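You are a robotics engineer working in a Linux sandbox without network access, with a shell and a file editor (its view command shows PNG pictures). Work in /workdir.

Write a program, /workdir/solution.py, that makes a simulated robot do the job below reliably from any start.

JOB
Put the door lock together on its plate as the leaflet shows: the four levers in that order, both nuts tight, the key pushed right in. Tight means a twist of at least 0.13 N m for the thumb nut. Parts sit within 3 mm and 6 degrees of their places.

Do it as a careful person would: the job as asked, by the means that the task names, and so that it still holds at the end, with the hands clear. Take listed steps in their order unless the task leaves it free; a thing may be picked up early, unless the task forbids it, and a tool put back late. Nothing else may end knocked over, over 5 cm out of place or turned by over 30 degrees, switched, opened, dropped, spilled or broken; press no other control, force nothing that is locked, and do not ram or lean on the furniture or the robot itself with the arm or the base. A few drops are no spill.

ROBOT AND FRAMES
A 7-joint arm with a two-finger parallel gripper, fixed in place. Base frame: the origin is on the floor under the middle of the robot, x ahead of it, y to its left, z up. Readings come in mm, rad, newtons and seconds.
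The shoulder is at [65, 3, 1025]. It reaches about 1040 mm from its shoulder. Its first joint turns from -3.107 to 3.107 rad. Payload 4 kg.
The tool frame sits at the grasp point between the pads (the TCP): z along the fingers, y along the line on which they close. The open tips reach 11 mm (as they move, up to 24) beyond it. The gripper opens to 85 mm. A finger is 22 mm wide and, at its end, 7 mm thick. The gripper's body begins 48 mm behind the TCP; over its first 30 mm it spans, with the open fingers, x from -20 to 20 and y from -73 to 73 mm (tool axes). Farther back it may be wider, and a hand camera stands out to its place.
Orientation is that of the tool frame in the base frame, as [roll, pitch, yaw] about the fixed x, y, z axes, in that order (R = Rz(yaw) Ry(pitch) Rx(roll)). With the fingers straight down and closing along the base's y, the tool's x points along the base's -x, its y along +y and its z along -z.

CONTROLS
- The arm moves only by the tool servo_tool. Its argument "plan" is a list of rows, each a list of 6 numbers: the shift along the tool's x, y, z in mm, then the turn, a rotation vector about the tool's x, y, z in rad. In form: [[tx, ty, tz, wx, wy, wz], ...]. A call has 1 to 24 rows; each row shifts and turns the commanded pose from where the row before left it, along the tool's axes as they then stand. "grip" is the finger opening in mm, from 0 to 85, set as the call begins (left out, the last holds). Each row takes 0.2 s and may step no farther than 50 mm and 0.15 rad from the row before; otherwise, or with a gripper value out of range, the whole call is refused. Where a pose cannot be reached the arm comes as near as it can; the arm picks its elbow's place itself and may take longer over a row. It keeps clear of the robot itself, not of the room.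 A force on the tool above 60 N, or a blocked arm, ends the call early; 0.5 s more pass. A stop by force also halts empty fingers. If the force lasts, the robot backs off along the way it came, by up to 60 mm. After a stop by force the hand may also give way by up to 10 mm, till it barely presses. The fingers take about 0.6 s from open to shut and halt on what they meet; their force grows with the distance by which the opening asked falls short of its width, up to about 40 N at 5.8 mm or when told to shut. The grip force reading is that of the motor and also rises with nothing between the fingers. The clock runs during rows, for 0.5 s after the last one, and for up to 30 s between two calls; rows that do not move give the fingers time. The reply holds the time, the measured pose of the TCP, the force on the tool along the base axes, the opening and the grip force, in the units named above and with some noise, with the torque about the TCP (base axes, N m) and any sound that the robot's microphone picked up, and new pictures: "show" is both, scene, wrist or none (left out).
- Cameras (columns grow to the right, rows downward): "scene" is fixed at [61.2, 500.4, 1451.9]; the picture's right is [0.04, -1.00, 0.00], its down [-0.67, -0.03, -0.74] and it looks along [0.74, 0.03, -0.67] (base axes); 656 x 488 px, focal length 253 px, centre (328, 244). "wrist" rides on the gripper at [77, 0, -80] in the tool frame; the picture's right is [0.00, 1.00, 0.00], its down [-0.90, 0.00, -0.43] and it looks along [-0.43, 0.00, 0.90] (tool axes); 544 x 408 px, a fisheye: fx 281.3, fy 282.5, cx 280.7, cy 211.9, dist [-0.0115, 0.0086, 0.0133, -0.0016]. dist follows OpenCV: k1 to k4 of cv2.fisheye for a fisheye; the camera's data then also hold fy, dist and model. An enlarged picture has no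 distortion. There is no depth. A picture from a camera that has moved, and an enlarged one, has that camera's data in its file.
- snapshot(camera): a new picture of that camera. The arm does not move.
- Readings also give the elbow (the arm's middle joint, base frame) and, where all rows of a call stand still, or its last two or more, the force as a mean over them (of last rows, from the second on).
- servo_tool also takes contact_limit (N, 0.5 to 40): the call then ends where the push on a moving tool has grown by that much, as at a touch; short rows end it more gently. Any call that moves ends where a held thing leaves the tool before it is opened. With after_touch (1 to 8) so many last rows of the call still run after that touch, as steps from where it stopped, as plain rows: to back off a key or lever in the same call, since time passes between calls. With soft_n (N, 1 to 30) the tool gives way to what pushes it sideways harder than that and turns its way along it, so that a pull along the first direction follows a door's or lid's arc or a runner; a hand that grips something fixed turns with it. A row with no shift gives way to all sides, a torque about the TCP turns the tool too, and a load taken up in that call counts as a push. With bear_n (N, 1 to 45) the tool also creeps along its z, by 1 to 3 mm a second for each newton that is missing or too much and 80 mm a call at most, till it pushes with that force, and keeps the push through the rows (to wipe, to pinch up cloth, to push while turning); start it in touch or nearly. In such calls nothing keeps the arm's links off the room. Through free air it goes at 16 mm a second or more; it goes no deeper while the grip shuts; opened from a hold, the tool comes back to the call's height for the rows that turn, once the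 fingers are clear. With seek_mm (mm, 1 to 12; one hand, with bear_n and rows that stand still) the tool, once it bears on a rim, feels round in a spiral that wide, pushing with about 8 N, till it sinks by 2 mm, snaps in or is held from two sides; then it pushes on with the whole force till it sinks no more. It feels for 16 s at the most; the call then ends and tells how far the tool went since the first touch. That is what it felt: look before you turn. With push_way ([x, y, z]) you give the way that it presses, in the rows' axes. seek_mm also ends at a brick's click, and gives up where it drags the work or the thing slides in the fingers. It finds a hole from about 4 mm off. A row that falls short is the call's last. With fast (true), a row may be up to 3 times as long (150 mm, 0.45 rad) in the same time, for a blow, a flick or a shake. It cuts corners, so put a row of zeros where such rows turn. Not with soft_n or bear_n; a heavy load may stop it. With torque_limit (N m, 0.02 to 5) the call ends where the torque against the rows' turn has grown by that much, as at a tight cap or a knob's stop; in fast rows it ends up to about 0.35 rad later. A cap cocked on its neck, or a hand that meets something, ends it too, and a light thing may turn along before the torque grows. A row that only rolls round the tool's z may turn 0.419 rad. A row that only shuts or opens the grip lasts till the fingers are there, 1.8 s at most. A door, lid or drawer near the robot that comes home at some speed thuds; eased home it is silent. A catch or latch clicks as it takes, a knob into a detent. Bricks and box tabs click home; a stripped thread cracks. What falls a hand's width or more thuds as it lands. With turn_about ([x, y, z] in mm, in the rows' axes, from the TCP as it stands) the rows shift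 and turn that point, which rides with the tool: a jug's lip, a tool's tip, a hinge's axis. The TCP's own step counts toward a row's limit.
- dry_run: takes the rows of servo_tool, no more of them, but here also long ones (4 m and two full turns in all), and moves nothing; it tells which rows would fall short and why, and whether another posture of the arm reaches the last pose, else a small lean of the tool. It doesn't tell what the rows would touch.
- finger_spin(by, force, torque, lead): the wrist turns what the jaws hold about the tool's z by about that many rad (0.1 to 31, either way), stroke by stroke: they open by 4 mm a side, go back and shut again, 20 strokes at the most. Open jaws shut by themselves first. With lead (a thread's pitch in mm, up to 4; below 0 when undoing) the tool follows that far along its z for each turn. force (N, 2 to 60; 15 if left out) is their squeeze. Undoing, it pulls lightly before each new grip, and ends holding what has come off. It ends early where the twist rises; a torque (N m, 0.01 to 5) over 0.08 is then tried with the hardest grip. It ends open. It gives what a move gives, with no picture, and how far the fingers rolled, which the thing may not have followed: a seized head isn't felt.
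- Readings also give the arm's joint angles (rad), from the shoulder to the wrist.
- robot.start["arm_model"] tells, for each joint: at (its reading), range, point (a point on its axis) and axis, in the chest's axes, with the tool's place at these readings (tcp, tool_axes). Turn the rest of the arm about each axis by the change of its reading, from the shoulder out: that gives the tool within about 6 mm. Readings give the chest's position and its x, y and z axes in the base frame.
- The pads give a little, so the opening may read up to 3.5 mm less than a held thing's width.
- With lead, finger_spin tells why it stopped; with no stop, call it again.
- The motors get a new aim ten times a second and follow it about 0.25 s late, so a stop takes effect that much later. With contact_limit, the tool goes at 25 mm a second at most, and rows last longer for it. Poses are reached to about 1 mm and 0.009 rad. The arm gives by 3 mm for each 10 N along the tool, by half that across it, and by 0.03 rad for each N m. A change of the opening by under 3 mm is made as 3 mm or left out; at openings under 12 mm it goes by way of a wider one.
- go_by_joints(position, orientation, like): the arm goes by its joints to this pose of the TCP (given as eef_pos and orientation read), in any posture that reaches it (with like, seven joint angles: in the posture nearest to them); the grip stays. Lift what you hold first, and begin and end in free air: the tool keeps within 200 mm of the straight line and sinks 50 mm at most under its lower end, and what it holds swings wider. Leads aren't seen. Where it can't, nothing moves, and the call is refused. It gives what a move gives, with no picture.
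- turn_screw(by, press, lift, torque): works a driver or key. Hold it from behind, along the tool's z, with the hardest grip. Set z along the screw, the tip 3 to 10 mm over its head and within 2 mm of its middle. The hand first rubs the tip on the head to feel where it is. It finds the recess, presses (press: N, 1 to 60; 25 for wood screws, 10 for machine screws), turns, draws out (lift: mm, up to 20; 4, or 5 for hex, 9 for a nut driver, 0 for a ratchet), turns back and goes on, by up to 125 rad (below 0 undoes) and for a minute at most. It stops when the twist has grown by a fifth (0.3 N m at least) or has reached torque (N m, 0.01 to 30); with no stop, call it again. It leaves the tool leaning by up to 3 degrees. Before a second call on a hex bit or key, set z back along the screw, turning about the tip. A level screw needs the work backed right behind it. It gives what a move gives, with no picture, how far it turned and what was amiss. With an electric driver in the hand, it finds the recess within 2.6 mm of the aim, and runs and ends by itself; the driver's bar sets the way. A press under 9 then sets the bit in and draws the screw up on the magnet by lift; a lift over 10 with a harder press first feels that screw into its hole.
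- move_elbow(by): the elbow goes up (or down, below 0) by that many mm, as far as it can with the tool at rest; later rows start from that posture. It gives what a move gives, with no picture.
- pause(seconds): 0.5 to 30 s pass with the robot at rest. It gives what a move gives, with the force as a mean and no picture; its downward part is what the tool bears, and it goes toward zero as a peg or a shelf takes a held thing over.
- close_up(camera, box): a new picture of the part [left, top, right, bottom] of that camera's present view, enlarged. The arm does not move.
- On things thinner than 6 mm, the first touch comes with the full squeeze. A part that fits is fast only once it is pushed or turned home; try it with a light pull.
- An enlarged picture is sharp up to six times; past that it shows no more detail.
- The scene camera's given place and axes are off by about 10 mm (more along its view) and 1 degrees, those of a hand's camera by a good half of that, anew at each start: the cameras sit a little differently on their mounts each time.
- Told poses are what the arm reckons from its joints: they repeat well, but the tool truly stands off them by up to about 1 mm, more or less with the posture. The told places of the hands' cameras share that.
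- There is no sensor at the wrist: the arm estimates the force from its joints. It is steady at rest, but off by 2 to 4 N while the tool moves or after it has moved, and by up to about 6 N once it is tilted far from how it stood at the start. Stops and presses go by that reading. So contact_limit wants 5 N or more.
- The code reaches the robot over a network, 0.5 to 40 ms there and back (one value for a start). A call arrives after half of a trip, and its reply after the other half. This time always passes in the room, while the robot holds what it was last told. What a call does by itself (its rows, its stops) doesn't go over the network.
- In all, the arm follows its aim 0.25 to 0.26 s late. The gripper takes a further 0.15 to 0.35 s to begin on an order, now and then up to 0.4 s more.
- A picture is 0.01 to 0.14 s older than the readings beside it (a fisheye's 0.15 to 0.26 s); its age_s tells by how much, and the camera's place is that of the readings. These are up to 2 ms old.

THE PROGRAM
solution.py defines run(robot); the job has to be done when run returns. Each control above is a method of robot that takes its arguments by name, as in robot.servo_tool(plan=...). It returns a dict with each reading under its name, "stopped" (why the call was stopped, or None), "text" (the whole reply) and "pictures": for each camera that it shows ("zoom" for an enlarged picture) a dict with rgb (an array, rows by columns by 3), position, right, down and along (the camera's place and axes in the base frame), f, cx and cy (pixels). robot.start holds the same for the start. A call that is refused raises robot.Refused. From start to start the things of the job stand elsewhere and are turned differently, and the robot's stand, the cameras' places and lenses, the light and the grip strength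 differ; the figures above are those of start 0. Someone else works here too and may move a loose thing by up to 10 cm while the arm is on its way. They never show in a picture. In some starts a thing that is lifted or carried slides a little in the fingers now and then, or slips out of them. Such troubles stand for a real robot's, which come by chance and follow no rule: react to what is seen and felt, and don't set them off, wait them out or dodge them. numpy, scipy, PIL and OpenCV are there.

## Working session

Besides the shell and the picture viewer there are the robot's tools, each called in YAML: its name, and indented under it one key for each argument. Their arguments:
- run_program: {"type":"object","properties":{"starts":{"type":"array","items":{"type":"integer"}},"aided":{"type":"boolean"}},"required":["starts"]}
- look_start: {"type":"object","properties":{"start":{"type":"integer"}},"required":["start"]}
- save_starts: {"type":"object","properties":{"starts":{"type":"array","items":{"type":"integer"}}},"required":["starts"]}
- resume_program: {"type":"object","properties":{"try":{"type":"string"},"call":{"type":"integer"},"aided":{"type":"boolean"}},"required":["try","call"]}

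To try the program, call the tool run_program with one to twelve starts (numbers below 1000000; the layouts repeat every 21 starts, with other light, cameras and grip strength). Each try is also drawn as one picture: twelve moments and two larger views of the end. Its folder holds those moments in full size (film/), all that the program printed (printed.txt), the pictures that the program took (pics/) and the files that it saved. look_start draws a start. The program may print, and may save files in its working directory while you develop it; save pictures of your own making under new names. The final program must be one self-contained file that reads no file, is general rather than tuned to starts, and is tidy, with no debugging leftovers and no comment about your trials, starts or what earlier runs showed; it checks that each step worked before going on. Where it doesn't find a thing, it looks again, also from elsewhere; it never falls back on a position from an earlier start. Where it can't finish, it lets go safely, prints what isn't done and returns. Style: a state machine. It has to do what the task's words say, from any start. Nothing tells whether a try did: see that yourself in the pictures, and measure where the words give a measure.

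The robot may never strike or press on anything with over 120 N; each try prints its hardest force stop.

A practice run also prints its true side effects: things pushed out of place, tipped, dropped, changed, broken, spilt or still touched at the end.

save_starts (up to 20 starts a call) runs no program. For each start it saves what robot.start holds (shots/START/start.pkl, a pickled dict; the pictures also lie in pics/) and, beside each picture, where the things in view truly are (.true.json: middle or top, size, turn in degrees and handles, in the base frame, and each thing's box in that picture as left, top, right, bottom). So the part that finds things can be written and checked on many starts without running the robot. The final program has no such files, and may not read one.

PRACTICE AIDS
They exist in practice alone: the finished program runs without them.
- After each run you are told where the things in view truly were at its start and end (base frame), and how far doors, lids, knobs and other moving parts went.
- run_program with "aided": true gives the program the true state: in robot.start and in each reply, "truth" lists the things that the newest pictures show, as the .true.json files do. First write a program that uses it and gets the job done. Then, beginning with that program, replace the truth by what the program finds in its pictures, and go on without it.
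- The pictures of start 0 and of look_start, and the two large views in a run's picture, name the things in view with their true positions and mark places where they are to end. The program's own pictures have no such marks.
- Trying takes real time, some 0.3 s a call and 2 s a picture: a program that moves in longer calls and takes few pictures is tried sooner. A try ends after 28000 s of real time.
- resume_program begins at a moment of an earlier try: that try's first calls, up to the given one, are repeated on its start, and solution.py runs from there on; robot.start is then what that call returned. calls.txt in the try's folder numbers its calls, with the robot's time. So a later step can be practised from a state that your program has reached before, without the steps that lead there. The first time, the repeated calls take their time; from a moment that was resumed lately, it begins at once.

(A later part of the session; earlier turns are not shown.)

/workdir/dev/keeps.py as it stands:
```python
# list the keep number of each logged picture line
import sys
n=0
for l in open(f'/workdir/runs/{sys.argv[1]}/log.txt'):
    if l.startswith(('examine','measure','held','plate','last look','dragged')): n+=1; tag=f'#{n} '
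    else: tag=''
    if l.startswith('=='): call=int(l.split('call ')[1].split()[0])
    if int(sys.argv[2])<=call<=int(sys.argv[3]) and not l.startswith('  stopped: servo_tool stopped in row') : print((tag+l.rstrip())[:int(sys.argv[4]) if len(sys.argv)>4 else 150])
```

```bash
cd /workdir; python3 dev/keeps.py 042_start9 60 500 160 | grep -v "^at grasp\|last look\|^gripped\|plate " | awk '/examine/{ if ($0 !~ /T:ok/) next } {print}' | head -90
```

```text
== ALIGN bolt t=110 call 72 cpu 10
  INJECTED drop at [-126.7 -157.    22.2   -0.     0.    37.8]
!! align: the arm was stopped on its way
== RECOVER bolt t=118 call 76 cpu 10
== HUNT bolt t=123 call 78 cpu 10
== LOCATE bolt t=126 call 87 cpu 67
#25 measure bolt 0.82 [-121.  -118.9  -17.5 -179.    -5.4   15.5] 3 True T:ok d=[ 0.5 -0.  -0.4] tilt=174/174 yaw+0
check bolt 176.38 -36.87 False
plan 24.61 False
== PICK bolt t=192 call 94 cpu 74
grasp [107.1   0.  -15.6  -0.  -45.   -0. ] 20.8 32.8
== ALIGN bolt t=227 call 107 cpu 74
== SET_DOWN bolt t=227 call 107 cpu 74
#27 held 1.01 [-0.72  0.02 -0.43 -0.14  0.35  0.55] T:ok d=[ 0.  -0.8  0.3] tilt=174/174 yaw+0
spot [ -26.2  -86.2  -10.  -180.     0.  -135. ] 0.0 [-102.1 -161.8    5.2 -178.6   45.3 -133.9] [np.float64(-29.5), np.float64(-29.8), np.float64(-29.0), np.fl
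  DROP at [ -64.4 -128.   118.2] 0.0
!! set_down: the arm was stopped on its way
== RECOVER bolt t=240 call 111 cpu 79
== HUNT bolt t=247 call 114 cpu 79
== LOCATE bolt t=249 call 117 cpu 86
#29 measure bolt 0.84 [ -50.9 -178.7  -17.2  179.5   -7.2  158.6] 3 True T:ok d=[ 0.5 -0.  -0.5] tilt=172/172 yaw+0
check bolt 275.51 -34.17 False
plan 33.09 False
== PICK bolt t=268 call 126 cpu 93
grasp [ 71.5   0.  -20.8  -0.   40.  180. ] 20.8 32.8
== ALIGN bolt t=301 call 140 cpu 93
== SET_DOWN bolt t=301 call 140 cpu 93
#31 held 0.95 [-0.1   0.03  0.85 -0.24 -0.06  0.18] T:ok d=[ 0.6 -0.8 -1. ] tilt=172/172 yaw+0
spot [ -86.2 -126.2  -10.  -180.     0.  -135. ] 0.0 [-137.  -177.3   12.  -179.9  -40.3   45.3] [np.float64(-35.0), np.float64(-35.5), np.float64(-35.8), np.fl
== HUNT bolt t=324 call 149 cpu 98
#32 measure bolt 0.0 [ -43.7 -170.6  -39.3  179.5   -7.2  158.6] 2 False T:OFF d=[ 27.4 -18.4 -20.6] tilt=172/174 yaw-65
== LOCATE bolt t=340 call 160 cpu 105
#34 measure bolt 0.7 [ -85.3 -125.2  -17.7  178.8   -5.7 -135.6] 3 True T:ok d=[ 1.1 -0.5 -0.3] tilt=174/174 yaw+0
check bolt 327.23 -36.68 False
== HUNT bolt t=355 call 168 cpu 110
#36 measure bolt 0.46 [ -85.  -124.8  -15.3 -177.4   -3.7 -135.6] 2 True T:ok d=[ 1.7 -0.8  0.4] tilt=175/174 yaw+0
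== LOCATE bolt t=369 call 174 cpu 110
#37 measure bolt 0.67 [ -85.7 -125.5  -21.4   -1.    -6.2 -135.3] 2 True T:OFF d=[ 2.  -0.9  9.4] tilt=6/174 yaw+0
check bolt 325.98 -22.95 False
plan 1.31 False
== PICK bolt t=375 call 181 cpu 111
grasp [ 64.    0.   24.6 180.    0.  180. ] 20.8 32.8
== ALIGN bolt t=397 call 193 cpu 111
#41 held 0.7 [-0.51 -0.35  5.    0.05  7.56  0.5 ] T:OFF d=[ 1.5 -1.1  7.2] tilt=7/179 yaw+0
#43 held 0.75 [ 0.08  0.31 -2.76  0.15 -4.19 -0.23] T:OFF d=[ 0.8 -0.3  8.3] tilt=4/172 yaw+0
#45 held 0.73 [ 0.15  0.01  0.49  0.16  1.86 -0.06] T:OFF d=[ 0.6 -1.2  8.3] tilt=1/176 yaw+0
== INSERT bolt t=418 call 206 cpu 119
#47 held 0.77 [ 0.24  0.4   3.84 -0.25 -0.11 -0.09] T:OFF d=[ 1.2 -0.6  4.3] tilt=0/175 yaw+0
inserted True 0.5 [-0.54 -0.21 -5.93] [-1.0, 1.0, 2.2] misfit 0.26 2.24
== RELEASE bolt t=429 call 211 cpu 122
== CHECK bolt t=438 call 213 cpu 122
#48 measure bolt 0.64 [-34.3  13.1   0.4   1.   -1.    0.1] 2 True T:OFF d=[0.8 0.  3.8] tilt=1/174 yaw+0
check bolt 0.88 2.41 False
!! check: the bolt does not sit right
== LOCATE bolt t=446 call 219 cpu 122
#49 measure bolt 0.68 [-34.3  13.2   0.2   0.6  -1.2   0. ] 3 True T:OFF d=[0.9 0.  3.9] tilt=1/174 yaw+0
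check bolt 0.81 2.66 False
plan 1.87 False
== PICK bolt t=458 call 231 cpu 131
grasp [ 98.    0.   25.4 180.    0.  180. ] 20.8 32.8
== ALIGN bolt t=486 call 241 cpu 131
#55 held 0.75 [-0.09  0.75 -0.82  0.15  0.63 -0.75] T:OFF d=[ 1.3 -1.   5.3] tilt=0/175 yaw+0
== INSERT bolt t=490 call 245 cpu 134
#57 held 0.78 [-0.13  0.04  1.04  0.02  0.83  0.24] T:OFF d=[ 1.1 -0.7  5.3] tilt=1/175 yaw+0
inserted False 0.5 [-0.17  0.05 -2.06] [-1.9, -0.6, 3.9] misfit 0.52 3.5
== RELEASE bolt t=506 call 252 cpu 137
== CHECK bolt t=514 call 254 cpu 137
#58 measure bolt 0.67 [-34.9  13.3   0.5   1.7  -1.1  -0.2] 2 True T:OFF d=[0.3 0.3 4. ] tilt=2/174 yaw+0
check bolt 1.26 2.85 False
!! check: the bolt does not sit right
== LOCATE bolt t=520 call 258 cpu 137
#59 measure bolt 0.66 [-34.8  13.4   0.5  -0.   -1.2  -0.4] 3 True T:OFF d=[0.5 0.4 4.1] tilt=1/174 yaw+0
check bolt 1.37 2.73 False
plan 1.87 False
== PICK bolt t=535 call 272 cpu 146
grasp [ 98.    0.   25.4 180.    0.  180. ] 20.8 32.8
== ALIGN bolt t=562 call 282 cpu 146
#65 held 0.71 [-0.32  0.37  0.78  0.25  1.57 -0.56] T:OFF d=[ 1.4 -0.5  4.5] tilt=1/175 yaw+0
== INSERT bolt t=566 call 286 cpu 149
#67 held 0.81 [ 0.08  0.12 -0.12 -0.14  0.03  0.1 ] T:OFF d=[ 0.9 -0.5  4.9] tilt=0/174 yaw+0
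inserted False 0.5 [ 0.48  0.08 -1.36] [-0.9, 0.9, 3.5] misfit 0.92 2.12
== RELEASE bolt t=581 call 293 cpu 152
== CHECK bolt t=590 call 295 cpu 152
#68 measure bolt 0.66 [-34.6  13.5   0.6   0.9  -1.   -0.4] 2 True T:OFF d=[0.6 0.2 4.1] tilt=1/174 yaw+0
check bolt 1.27 2.72 False
!! check: the bolt does not sit right
== LOCATE bolt t=595 call 299 cpu 152
#69 measure bolt 0.64 [-34.7  13.5   0.3   0.2  -1.2  -0.5] 3 True T:OFF d=[0.5 0.4 4. ] tilt=1/174 yaw+0
check bolt 1.44 2.66 False
plan 1.87 False
```

```bash
cd /workdir && cat > dev/k.sh <<'EOF'
# k.sh run from to [width]: log without the routine lines
python3 /workdir/dev/keeps.py $1 $2 $3 ${4:-150} | grep -v "^at grasp\|last look [01]\.[6-9]\|last look 1\|^gripped\|plate \|^check\|^== RELEASE\|^== RECOVER\|arm was stopped on\|^spin" | awk '/examine/{ if ($0 !~ /T:ok/) next } /held/{ if ($0 ~ /T:ok/ && $3>0.8) next } {print}' | sed 's/np.float64//g; s/  */ /g'
EOF
sh dev/k.sh 042_start10 60 900 140 | grep -v "^== CHECK\|^== INSERT\|^== ALIGN\|^== PICK" | head -100
```

```text
== LOCATE bolt t=79 call 62 cpu 10
#22 measure bolt 0.77 [ 90.6 -186.4 -23.5 -0.2 0. 91.9] 2 True T:ok d=[-0.4 0.8 -0. ] tilt=0/0 yaw+0
plan 1.1 False
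grasp [ 64. 0. 24.6 180. 0. 180. ] 20.8 32.8
 INJECTED drop at [ 103.1 -176.9 12.6 -0.1 0.1 106.2]
== HUNT bolt t=122 call 85 cpu 11
#24 measure bolt 0.1 [ 92.9 -173.3 -35.8 1. -0.9 92.6] 2 True T:OFF d=[ -0.9 3.7 -11.5] tilt=1/0 yaw-18
#25 examine bolt 5194 1.07 [ 110.4 -171.2 -22.7 -2.7 2.2 111.5] True T:ok d=[-0.5 1.8 -1. ] tilt=3/0 yaw+0
== LOCATE bolt t=130 call 92 cpu 21
#26 measure bolt 0.75 [ 110.4 -171.7 -22.6 0.2 -0.2 111.7] 3 True T:ok d=[-0.7 1.3 1.1] tilt=0/0 yaw+0
plan 1.1 False
grasp [ 64. 0. 24.6 180. 0. 180. ] 20.8 32.8
inserted False 0.5 [ 0.17 0.08 -0.8 ] [0.3, 1.4, 2.3] misfit 0.52 2.41
#31 measure bolt 0.82 [-35. 13. 0.1 0.4 0.6 0.2] 2 True T:ok d=[-0.3 1.4 0.1] tilt=0/0 yaw+0
== LOCATE brass lever t=226 call 134 cpu 31
#32 measure brass lever 0.99 [-207.9 7. -14.6 -0.4 0.3 0.1] 2 True T:ok d=[-0.2 0.8 0.8] tilt=0/0 yaw+0
plan 1.96 False
grasp [ 34. -1. 21.8 180. 0. 0. ] 23 35
 INJECTED drop at [-155.9 8.5 36.4 -0.4 0.2 0.1]
== HUNT brass lever t=293 call 166 cpu 32
#35 examine brass lever 3234 0.95 [-160.2 26.4 -12.7 177.4 -4.1 -75. ] True T:ok d=[-1.3 0.7 -0.3] tilt=175/178 yaw+0
== LOCATE brass lever t=298 call 171 cpu 35
#36 measure brass lever 0.87 [-160.2 26.8 -11.8 179.4 -2. -75.1] 3 True T:ok d=[-1. 1. -0.4] tilt=177/178 yaw+0
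plan 49.61 False
grasp [ 34. -1. -19.6 -0. 0. 180. ] 23 35
== SET_DOWN brass lever t=352 call 198 cpu 40
spot [-207.5 19. -12. 180. 0. -0. ] 0.52 [-173.9 19.7 9.5 -180. 0. 179.6] [(-41.0), (-34.2), np.
== HUNT brass lever t=391 call 206 cpu 61
#41 measure brass lever 0.33 [-156.8 19.2 -7.6 175.3 -3. -76.3] 2 True T:OFF d=[ 3.5 -41.5 3.3] tilt=174/180 yaw-75
== LOCATE brass lever t=403 call 215 cpu 64
#43 measure brass lever 1.06 [-208.5 19. -12.1 179.8 0.1 0.3] 3 True T:ok d=[ 0.2 0.3 -2.6] tilt=179/180 yaw+0
plan 31.18 False
grasp [ 43. -1. -19.5 -0. 45. 180. ] 23 35
== SET_DOWN brass lever t=462 call 242 cpu 69
spot [ 172.5 -159. -23. 0. 0. 0. ] 75.0 [ 224.1 -159.8 31.6 -180. 59.5 -0.4] [(-2.7)]
== HUNT brass lever t=485 call 251 cpu 70
#48 examine brass lever 3234 1.0 [ 205.8 -140.5 -22. 179.9 -0.6 -0.3] True T:ok d=[-0.1 1.9 -1.1] tilt=179/180 yaw+0
== LOCATE brass lever t=489 call 254 cpu 73
#49 measure brass lever 0.88 [ 206.1 -141.4 -20. 179.3 -0.3 -0.3] 3 True T:ok d=[-0.6 1. 0.7] tilt=179/180 yaw+0
plan 89.04 False
grasp [ 8. 0. -20.4 -0. 0. 180. ] 21 33
== SET_DOWN brass lever t=542 call 280 cpu 79
spot [-152.5 -109. -12. -180. 0. -180. ] 0.0 [-159.9 -108.8 10.9 -179.7 -0.5 -0.9] [(-43.2), (-43.2), np.f
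== HUNT brass lever t=590 call 289 cpu 107
== LOCATE brass lever t=596 call 294 cpu 110
#55 measure brass lever 0.89 [-152.4 -107.7 -12. 178. 0.1 179.2] 3 True T:OFF d=[ 0.2 1.9 -2.6] tilt=178/179 yaw+0
plan 43.17 False
grasp [ 25. -1. -19.5 0. -45. 180. ] 23 35
== SET_DOWN brass lever t=652 call 319 cpu 116
spot [ 192.5 -159. -23. 0. 0. 0. ] 75.0 [ 199.4 -160.4 11.3 178.5 -60.2 2.6] [(-2.7)]
== HUNT brass lever t=672 call 328 cpu 117
#60 examine brass lever 3234 0.94 [ 161.5 -158.2 -24.6 0. -1.1 -0.2] True T:ok d=[-0.5 2. -0.5] tilt=1/0 yaw+0
== LOCATE brass lever t=680 call 333 cpu 120
#61 measure brass lever 0.92 [ 161.8 -158.1 -23.8 0.7 0.3 -0.1] 3 True T:ok d=[-0.2 1.8 -0.4] tilt=0/0 yaw+0
plan 2.66 False
grasp [ 34. -1. 23.3 180. 0. 0. ] 23 35
inserted False 2.4 [ 0.62 0.15 -0.61] [-0.9, 0.4, -0.9] misfit 0.7 0.9
#68 measure brass lever 1.05 [-32.8 12.8 3.9 -0.7 0.3 0.4] 2 True T:ok d=[-0.1 1.3 0.3] tilt=0/0 yaw+0
== LOCATE blued lever t=776 call 380 cpu 125
#69 measure blued lever 0.99 [-207.9 -142.4 -15.5 7.9 5.2 -29.5] 2 True T:ok d=[0.2 1. 0.2] tilt=9/10 yaw+1
plan 3.78 False
grasp [ 32.7 -2.5 24. 180. 10. 180. ] 26 38
 INJECTED drop at [-51.9 2.6 53.6 1. 0.4 -2. ]
== HUNT blued lever t=845 call 412 cpu 126
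#71 measure blued lever 0.61 [-36.3 11.3 12.5 4.5 3.5 2.7] 2 True T:OFF d=[ 0.1 3.2 -4.9] tilt=5/13 yaw-4
== LOCATE blued lever t=857 call 417 cpu 126
#72 measure blued lever 1.04 [-34.7 7.3 21. 5.9 11.5 7.7] 3 True T:ok d=[-0.2 1.2 -0.2] tilt=12/13 yaw+0
plan 2.09 False
grasp [ 34. -2.5 21.6 180. 0. 0. ] 26 38
inserted False 3.1 [-0.42 0.21 -0.41] [-0.8, -0.5, -0.1] misfit 0.45 0.61
#80 measure blued lever 1.08 [-34.1 13.4 6.7 -0.2 0. 0.9] 2 True T:ok d=[-0.5 0.7 0.3] tilt=0/0 yaw+0
== LOCATE copper lever t=965 call 469 cpu 131
#81 measure copper lever 1.07 [-227.7 79.6 -14.7 -0.1 0.4 8.6] 2 True T:ok d=[-1.3 1.6 0.6] tilt=0/0 yaw+0
plan 22.54 True
== DRAG copper lever t=987 call 480 cpu 132
drag [-203.7 84.2 13.4 -180. 12. -90. ] [ -0. -70. 0.]
#84 dragged False [-0.6, 0.6, 2.1]
== LOCATE copper lever t=1007 call 490 cpu 132
#85 measure copper lever 1.05 [-228. 13.5 -14.4 -0.2 0.3 8.4] 2 True T:ok d=[-0.9 0.6 1.1] tilt=0/0 yaw+0
plan 3.17 False
grasp [ 36.5 -2. 23.2 180. 10. 0. ] 25 37
 INJECTED drop at [-227.7 13.1 7.5 -0.2 0.2 8.3]
== HUNT copper lever t=1057 call 515 cpu 133
#87 measure copper lever 1.02 [-229. 16.1 -14.8 0.1 0.7 5.8] 2 True T:ok d=[-0.5 1.2 0.4] tilt=0/0 yaw+0
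== LOCATE copper lever t=1069 call 520 cpu 133
#88 measure copper lever 1.03 [-228.5 16.1 -15. 0.1 0.2 5.6] 3 True T:ok d=[-0.3 0.8 0.4] tilt=0/0 yaw+0
plan 3.17 False
grasp [ 36.5 -2. 23.2 180. 10. 0. ] 25 37
inserted False 2.4 [-0.1 0.01 -0.58] [-0.4, -0.8, -0.7] misfit 0.13 0.67
#93 measure copper lever 0.96 [-33. 13.3 10.2 -0.4 -0. 0.4] 2 True T:ok d=[0.4 1. 0.7] tilt=0/0 yaw+0
== LOCATE black lever t=1158 call 561 cpu 137
#94 measure black lever 1.08 [-188.6 -43.5 -19.1 0. -8.6 -1.2] 2 True T:ok d=[0. 0.9 0.5] tilt=8/9 yaw+0
plan 2.88 False
grasp [ 36.5 -1.5 23.3 180. 10. 0. ] 24 36
== SET_DOWN black lever t=1210 call 587 cpu 138
spot [-207.5 -48.5 -15. 0. 0. 0. ] 9.48 [-174.5 -49.7 17. 180. 0. -0.3] [(-1.7)]
 INJECTED drop at [-206.7 -49.2 17.5 -0. -9.8 0.4]
== HUNT black lever t=1228 call 596 cpu 138
#98 measure black lever 0.49 [-200.4 -46.5 -18.9 2.5 -4.1 0.3] 2 True T:OFF d=[ 7.2 -5.9 -1.4] tilt=4/0 yaw+0
#99 examine black lever 3234 0.91 [-211.4 -47.3 -15.9 -7.5 -3.5 0.5] True T:ok d=[-0.9 1.5 1.5] tilt=8/0 yaw+0
```

```bash
cd /workdir && sh dev/k.sh 042_start11 60 900 140 | grep -v "^== CHECK\|^== INSERT\|^== ALIGN\|^== PICK" | head -36; echo; sh dev/k.sh 042_start12 60 900 140 | grep -v "^== CHECK\|^== INSERT\|^== ALIGN\|^== PICK" | head -64
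```

```text
 INJECTED drop at [-38.7 14.5 55.8 0.1 -0.1 -7.3]
== HUNT bolt t=120 call 76 cpu 10
#20 measure bolt 0.21 [-30.5 13.6 13.8 -23.7 -2.1 -0.3] 2 True T:OFF d=[ 6.4 -0.5 4.6] tilt=23/13 yaw-8
#22 examine bolt 5194 0.93 [-34.3 5.3 18.6 2.7 11.6 8.3] True T:ok d=[ 0.9 -0.7 -1.6] tilt=11/13 yaw+0
== LOCATE bolt t=142 call 89 cpu 31
#23 measure bolt 0.84 [-34.4 5. 20. 1.5 12.1 8.2] 3 True T:ok d=[ 0.6 -0.9 -0.6] tilt=12/13 yaw+0
plan 2.8 False
grasp [ 98. 0. 27.9 180. 0. 180. ] 20.8 32.8
inserted False 0.5 [-0.01 -0.04 0.05] [-0.1, -1.3, 1.5] misfit 0.78 -1.74
#30 measure bolt 0.81 [-34. 12.3 -0.5 0.5 -0. 0.5] 2 True T:ok d=[ 0.6 -0.6 0.1] tilt=0/0 yaw+0
== LOCATE brass lever t=274 call 140 cpu 41
#31 measure brass lever 1.08 [-205.9 18.2 -15.8 -0.2 0. 0. ] 2 True T:ok d=[ 0.8 -0.7 -0.2] tilt=0/0 yaw+0
plan 2.95 False
grasp [ 29. -1. 21.8 180. 0. 0. ] 23 35
 INJECTED drop at [-68.1 13.1 48.1 -0.1 -0.1 0. ]
== HUNT brass lever t=342 call 172 cpu 42
#34 measure brass lever 0.16 [-30.9 15.4 4.7 6.2 1.3 -0. ] 2 False T:OFF d=[ 4.6 -7.3 0.5] tilt=6/180 yaw-62
#35 examine brass lever 3234 0.95 [ -22.4 -8.3 8.2 -175.9 1.8 62.7] True T:ok d=[ 1.1 -0.4 1. ] tilt=175/180 yaw+0
== LOCATE brass lever t=372 call 186 cpu 46
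#36 measure brass lever 0.93 [-23.1 -8.1 6.2 179.7 -0.6 62.3] 3 True T:ok d=[ 0.9 -0. 0.1] tilt=179/180 yaw+0
plan 54.06 False
grasp [ 62. -0. -18.9 -0. 0. 180. ] 21 29
== SET_DOWN brass lever t=434 call 214 cpu 51
spot [-207.5 29. -12. 180. 0. -0. ] 1.15 [-145.4 29.3 9.5 180. -0. -179.9] [(-31.9), (-31.2), np.
 DROP at [-66.4 38.9 59. ] 0.0
== HUNT brass lever t=467 call 222 cpu 71
== LOCATE brass lever t=469 call 225 cpu 74
!! locate: the brass lever cannot be looked at
== LOCATE brass lever t=476 call 226 cpu 74
!! locate: the brass lever cannot be looked at
== LOCATE brass lever t=479 call 227 cpu 74
!! locate: the brass lever cannot be looked at
== LOCATE brass lever t=484 call 228 cpu 74
!! locate: the brass lever cannot be looked at
== LOCATE brass lever t=486 call 229 cpu 74
!! locate: the brass lever cannot be looked at

== LOCATE bolt t=91 call 63 cpu 10
#20 measure bolt 0.17 [-200.4 -171.4 -19.3 5. -4.5 10.2] 2 True T:OFF d=[ 1.1 25. 8.1] tilt=6/0 yaw+0
!! locate: the bolt is no longer in its place
#21 examine bolt 10 0.87 [-185. -189.7 -23.2 0.5 0.5 9.9] True T:ok d=[-0.3 1.1 0. ] tilt=0/0 yaw+0
== LOCATE bolt t=98 call 69 cpu 11
#22 measure bolt 0.84 [-185. -189.9 -23.3 0.1 0.2 9.9] 2 True T:ok d=[-0.5 1. 0.2] tilt=0/0 yaw+0
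plan 1.1 False
grasp [ 64. 0. 24.6 180. 0. 180. ] 20.8 32.8
 INJECTED drop at [-32.9 12.2 41.5 -0.3 0.1 -0.2]
== HUNT bolt t=143 call 92 cpu 12
#24 measure bolt 0.89 [-34.9 11.7 0.6 0.5 -0.6 -0.1] 2 True T:ok d=[-0.1 0.2 1.8] tilt=0/0 yaw+0
== LOCATE bolt t=155 call 97 cpu 12
#25 measure bolt 0.65 [-34.7 11.5 -0. -0.4 0.2 0.2] 3 True T:ok d=[0.1 0.1 0.5] tilt=0/0 yaw+0
== LOCATE brass lever t=193 call 113 cpu 19
#26 measure brass lever 1.07 [-206.8 -0.8 -15.2 -0.8 -0. 3.6] 2 True T:ok d=[-0.7 0.3 0.4] tilt=0/0 yaw+0
plan 2.97 False
grasp [ 29. -1. 21.8 180. 0. 0. ] 23 35
 INJECTED drop at [-51. 10.9 54. -0.4 -0.3 0.3]
== HUNT brass lever t=268 call 146 cpu 20
#28 measure brass lever 1.06 [-34.4 12.3 4.2 -1.1 -0.2 0.4] 2 True T:ok d=[-1. 0.1 1. ] tilt=1/0 yaw+0
== LOCATE brass lever t=296 call 157 cpu 20
#29 measure brass lever 1.01 [-34.8 12.8 3.9 -0.7 -0.6 0.2] 3 True T:ok d=[-1.1 0.7 0.9] tilt=0/0 yaw+0
== LOCATE blued lever t=334 call 173 cpu 23
#30 measure blued lever 0.98 [-205.6 -111.7 -15.5 -0.6 -0.1 -2.9] 2 True T:ok d=[0. 1.1 0.2] tilt=0/0 yaw+0
plan 2.68 False
grasp [ 29. -2.5 21.6 180. 0. 0. ] 26 38
 INJECTED drop at [-178. -90.6 32.1 -0.5 0.1 -2.3]
== HUNT blued lever t=406 call 206 cpu 24
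== LOCATE blued lever t=411 call 212 cpu 30
#34 measure blued lever 0.92 [-155.8 -82.9 -12.3 11. 7.4 18.9] 3 True T:ok d=[-0.6 0.7 0.3] tilt=13/14 yaw+0
plan 3.21 False
grasp [ 31.5 -2.5 23.2 180. -10. 0. ] 26 38
inserted False 2.4 [0.18 0.01 0.01] [0.0, 0.2, 1.0] misfit 0.36 0.11
#39 measure blued lever 1.09 [-33.5 11.5 7.3 -1.1 -0.3 0.2] 2 True T:ok d=[-0.1 0.8 1.1] tilt=1/0 yaw+0
== LOCATE copper lever t=517 call 259 cpu 34
#40 measure copper lever 1.08 [-206.4 98.1 -18.7 -22.9 -2.6 -6.1] 2 True T:ok d=[-0. 0.5 -0.1] tilt=23/22 yaw+0
plan 20.72 True
== DRAG copper lever t=537 call 269 cpu 35
drag [-156.3 89.7 14. 180. 20. -90. ] [ -0. -80. 0.]
#42 dragged False [-0.1, -0.4, 5.3]
== LOCATE copper lever t=559 call 279 cpu 35
#43 measure copper lever 1.01 [-205.3 18.9 -15.6 -0.2 -0.3 -7.5] 2 True T:ok d=[-0.5 1. 0.2] tilt=0/0 yaw+0
plan 2.67 False
grasp [ 29. -2. 21.7 180. 0. 0. ] 25 37
 INJECTED drop at [-68.4 13.8 50.7 -0.2 -0.2 -1.7]
== HUNT copper lever t=614 call 306 cpu 36
#45 measure copper lever 0.98 [-33.5 11.7 7.2 -1.3 -0.3 0.1] 2 False T:OFF d=[-68.7 -65.7 31.1] tilt=1/180 yaw-20
#46 examine copper lever 3234 1.12 [ -29.5 94.3 -21.8 -178.9 -0.7 19.9] True T:ok d=[ 0.5 0.6 -0.8] tilt=178/180 yaw+0
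== LOCATE copper lever t=644 call 320 cpu 40
#47 measure copper lever 0.92 [ -30. 94.1 -20. -179.9 -0.1 20.1] 3 True T:ok d=[-0. 0.9 0.7] tilt=179/180 yaw+0
plan inf True
== DRAG copper lever t=664 call 330 cpu 76
drag [ -5.3 99.7 5.4 180. 25. -90. ] [-98.67 -35.91 0. ]
#49 dragged False [1.3, -0.4, 3.3]
== LOCATE copper lever t=720 call 340 cpu 76
#50 measure copper lever 0.92 [-128.5 59. -20.1 179.3 -0.2 19.9] 3 True T:ok d=[-0.4 0.9 0.6] tilt=179/180 yaw+0
!! locate: the copper lever cannot be reached
== LOCATE copper lever t=763 call 356 cpu 82
#51 measure copper lever 0.9 [-128.5 59. -20.2 179.8 -0.2 19.9] 3 True T:ok d=[-0.3 0.9 0.5] tilt=179/180 yaw+0
!! locate: the copper lever cannot be reached
== LOCATE copper lever t=800 call 370 cpu 87
#52 measure copper lever 0.89 [-128.5 58.9 -20.2 179.7 -0.2 19.9] 3 True T:ok d=[-0.5 0.9 0.5] tilt=179/180 yaw+0
!! locate: the copper lever cannot be reached
== LOCATE copper lever t=837 call 384 cpu 93
```

```bash
cd /workdir && python3 dev/keeps.py 042_start10 215 335 170 | grep -v "^== \|examine.*T:OFF" | sed 's/np.float64//g; s/  */ /g'; python3 dev/keeps.py 042_start11 222 226 170; python3 dev/keeps.py 042_start10 640 720 150 | grep -v "^== \|examine.*T:OFF" | sed 's/np.float64//g; s/  */ /g' | tail -12
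```

```text
#43 measure brass lever 1.06 [-208.5 19. -12.1 179.8 0.1 0.3] 3 True T:ok d=[ 0.2 0.3 -2.6] tilt=179/180 yaw+0
check brass lever 177.46 -22.26 False
#44 examine key 10 0.2 [-65.1 31.3 -22.4 0.6 -0.1 9.3] True T:none
#45 examine key 10 0.34 [ -63.9 -0.1 -22.2 3.6 1.2 -176.4] True T:none
plan 31.18 False
grasp [ 43. -1. -19.5 -0. 45. 180. ] 23 35
#46 last look 1.02 [-0.57 -0.63 0.02 -0. 0. 0. ]
at grasp [ 0.72 -0.36 0.08 0. -0. 0. ] [-1.0, 0.7, -2.5]
gripped 22.9 23.2 [0.0, 0.8, -1.7]
#47 held 0.98 [ 0.16 -0.09 -0.24 0.05 -0.49 0.02] T:ok d=[-0.5 1.9 0.4] tilt=179/180 yaw+0
spot [ 172.5 -159. -23. 0. 0. 0. ] 75.0 [ 224.1 -159.8 31.6 -180. 59.5 -0.4] [(-2.7)]
#48 examine brass lever 3234 1.0 [ 205.8 -140.5 -22. 179.9 -0.6 -0.3] True T:ok d=[-0.1 1.9 -1.1] tilt=179/180 yaw+0
#49 measure brass lever 0.88 [ 206.1 -141.4 -20. 179.3 -0.3 -0.3] 3 True T:ok d=[-0.6 1. 0.7] tilt=179/180 yaw+0
check brass lever 297.25 -30.0 False
#50 last look 0.92 [-0.68 1.2 -0.02 0. 0. -0. ]
plan 89.04 False
grasp [ 8. 0. -20.4 -0. 0. 180. ] 21 33
#52 last look 1.11 [ 0.58 -0.8 0.06 -0. 0. -0. ]
at grasp [ 0.57 -0.43 -0.74 0. -0. 0. ] [-0.2, 0.2, 3.1]
gripped 21.3 23.6 [0.2, 1.6, 5.0]
#53 held 1.08 [-1.26 0.9 0.54 -0.08 -0.57 -0.89] T:ok d=[ 0.8 0.7 -0.5] tilt=179/180 yaw+1
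spot [-152.5 -109. -12. -180. 0. -180. ] 0.0 [-159.9 -108.8 10.9 -179.7 -0.5 -0.9] [(-43.2), (-43.2), (-43.2), (-43.
#55 measure brass lever 0.89 [-152.4 -107.7 -12. 178. 0.1 179.2] 3 True T:OFF d=[ 0.2 1.9 -2.6] tilt=178/179 yaw+0
check brass lever 275.61 -22.54 False
#56 last look 1.03 [-0.58 -0.67 0.06 -0. -0. 0. ]
plan 43.17 False
grasp [ 25. -1. -19.5 0. -45. 180. ] 23 35
#58 last look 1.06 [ 1.29 -0.89 0.07 0. 0. 0. ]
at grasp [ 0. 0.02 0.01 -0. -0. 0. ] [0.1, 0.3, -1.8]
gripped 23.1 22.9 [0.5, 1.1, -2.3]
#59 held 1.07 [-0.1 0.12 -0.25 -0.64 -0.18 -0.03] T:ok d=[-1.6 1.9 -0.2] tilt=178/180 yaw+0
spot [ 192.5 -159. -23. 0. 0. 0. ] 75.0 [ 199.4 -160.4 11.3 178.5 -60.2 2.6] [(-2.7)]
#60 examine brass lever 3234 0.94 [ 161.5 -158.2 -24.6 0. -1.1 -0.2] True T:ok d=[-0.5 2. -0.5] tilt=1/0 yaw+0
#61 measure brass lever 0.92 [ 161.8 -158.1 -23.8 0.7 0.3 -0.1] 3 True T:ok d=[-0.2 1.8 -0.4] tilt=0/0 yaw+0
check brass lever 259.81 -27.0 False
#62 last look 0.97 [-0.05 1.24 -0.02 0. -0. 0. ]
plan 2.66 False
== HUNT brass lever t=467 call 222 cpu 71
#39 examine brass lever 3234 0.84 [ -82.3   93.5  -31.6 -157.3   -4.7    5.4] True T:OFF d=[ 2.9  1.2 -8.2] tilt=156/180 yaw-1
== LOCATE brass lever t=469 call 225 cpu 74
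!! locate: the brass lever cannot be looked at
== RECOVER brass lever t=469 call 225 cpu 74
== LOCATE brass lever t=476 call 226 cpu 74
!! locate: the brass lever cannot be looked at
== RECOVER brass lever t=476 call 226 cpu 74
#115 examine key 10 0.3 [ -48.6 -28.2 -22.5 1.1 0.6 -148.1] True T:none
!! locate: the sleeve cannot be reached
#116 measure sleeve 1.0 [-79.7 71.5 -17.4 -77.3 89. -45.5] 3 True T:ok d=[-0.7 1.5 -0.3] tilt=89/90 yaw+0
check left sleeve 98.55 -39.4 False
#117 examine key 10 0.32 [ -40.4 24. -21.2 -1.1 4.6 -171.8] True T:none
#118 examine key 10 0.29 [-65.6 -18.8 -21.4 -2.9 3.1 32.7] True T:none
!! locate: the sleeve cannot be reached
#119 measure sleeve 1.07 [-79.8 71. -17. -71.9 89.4 -40. ] 3 True T:ok d=[-1.2 1.3 0.1] tilt=89/90 yaw+0
check left sleeve 98.15 -38.0 False
#120 examine key 10 0.29 [-65.4 29.6 -21.5 -2.6 -0.6 -1.3] True T:none
#121 examine key 10 0.29 [-62.8 -22.8 -21.8 -2.5 3.3 30.7] True T:none
!! locate: the sleeve cannot be reached
```

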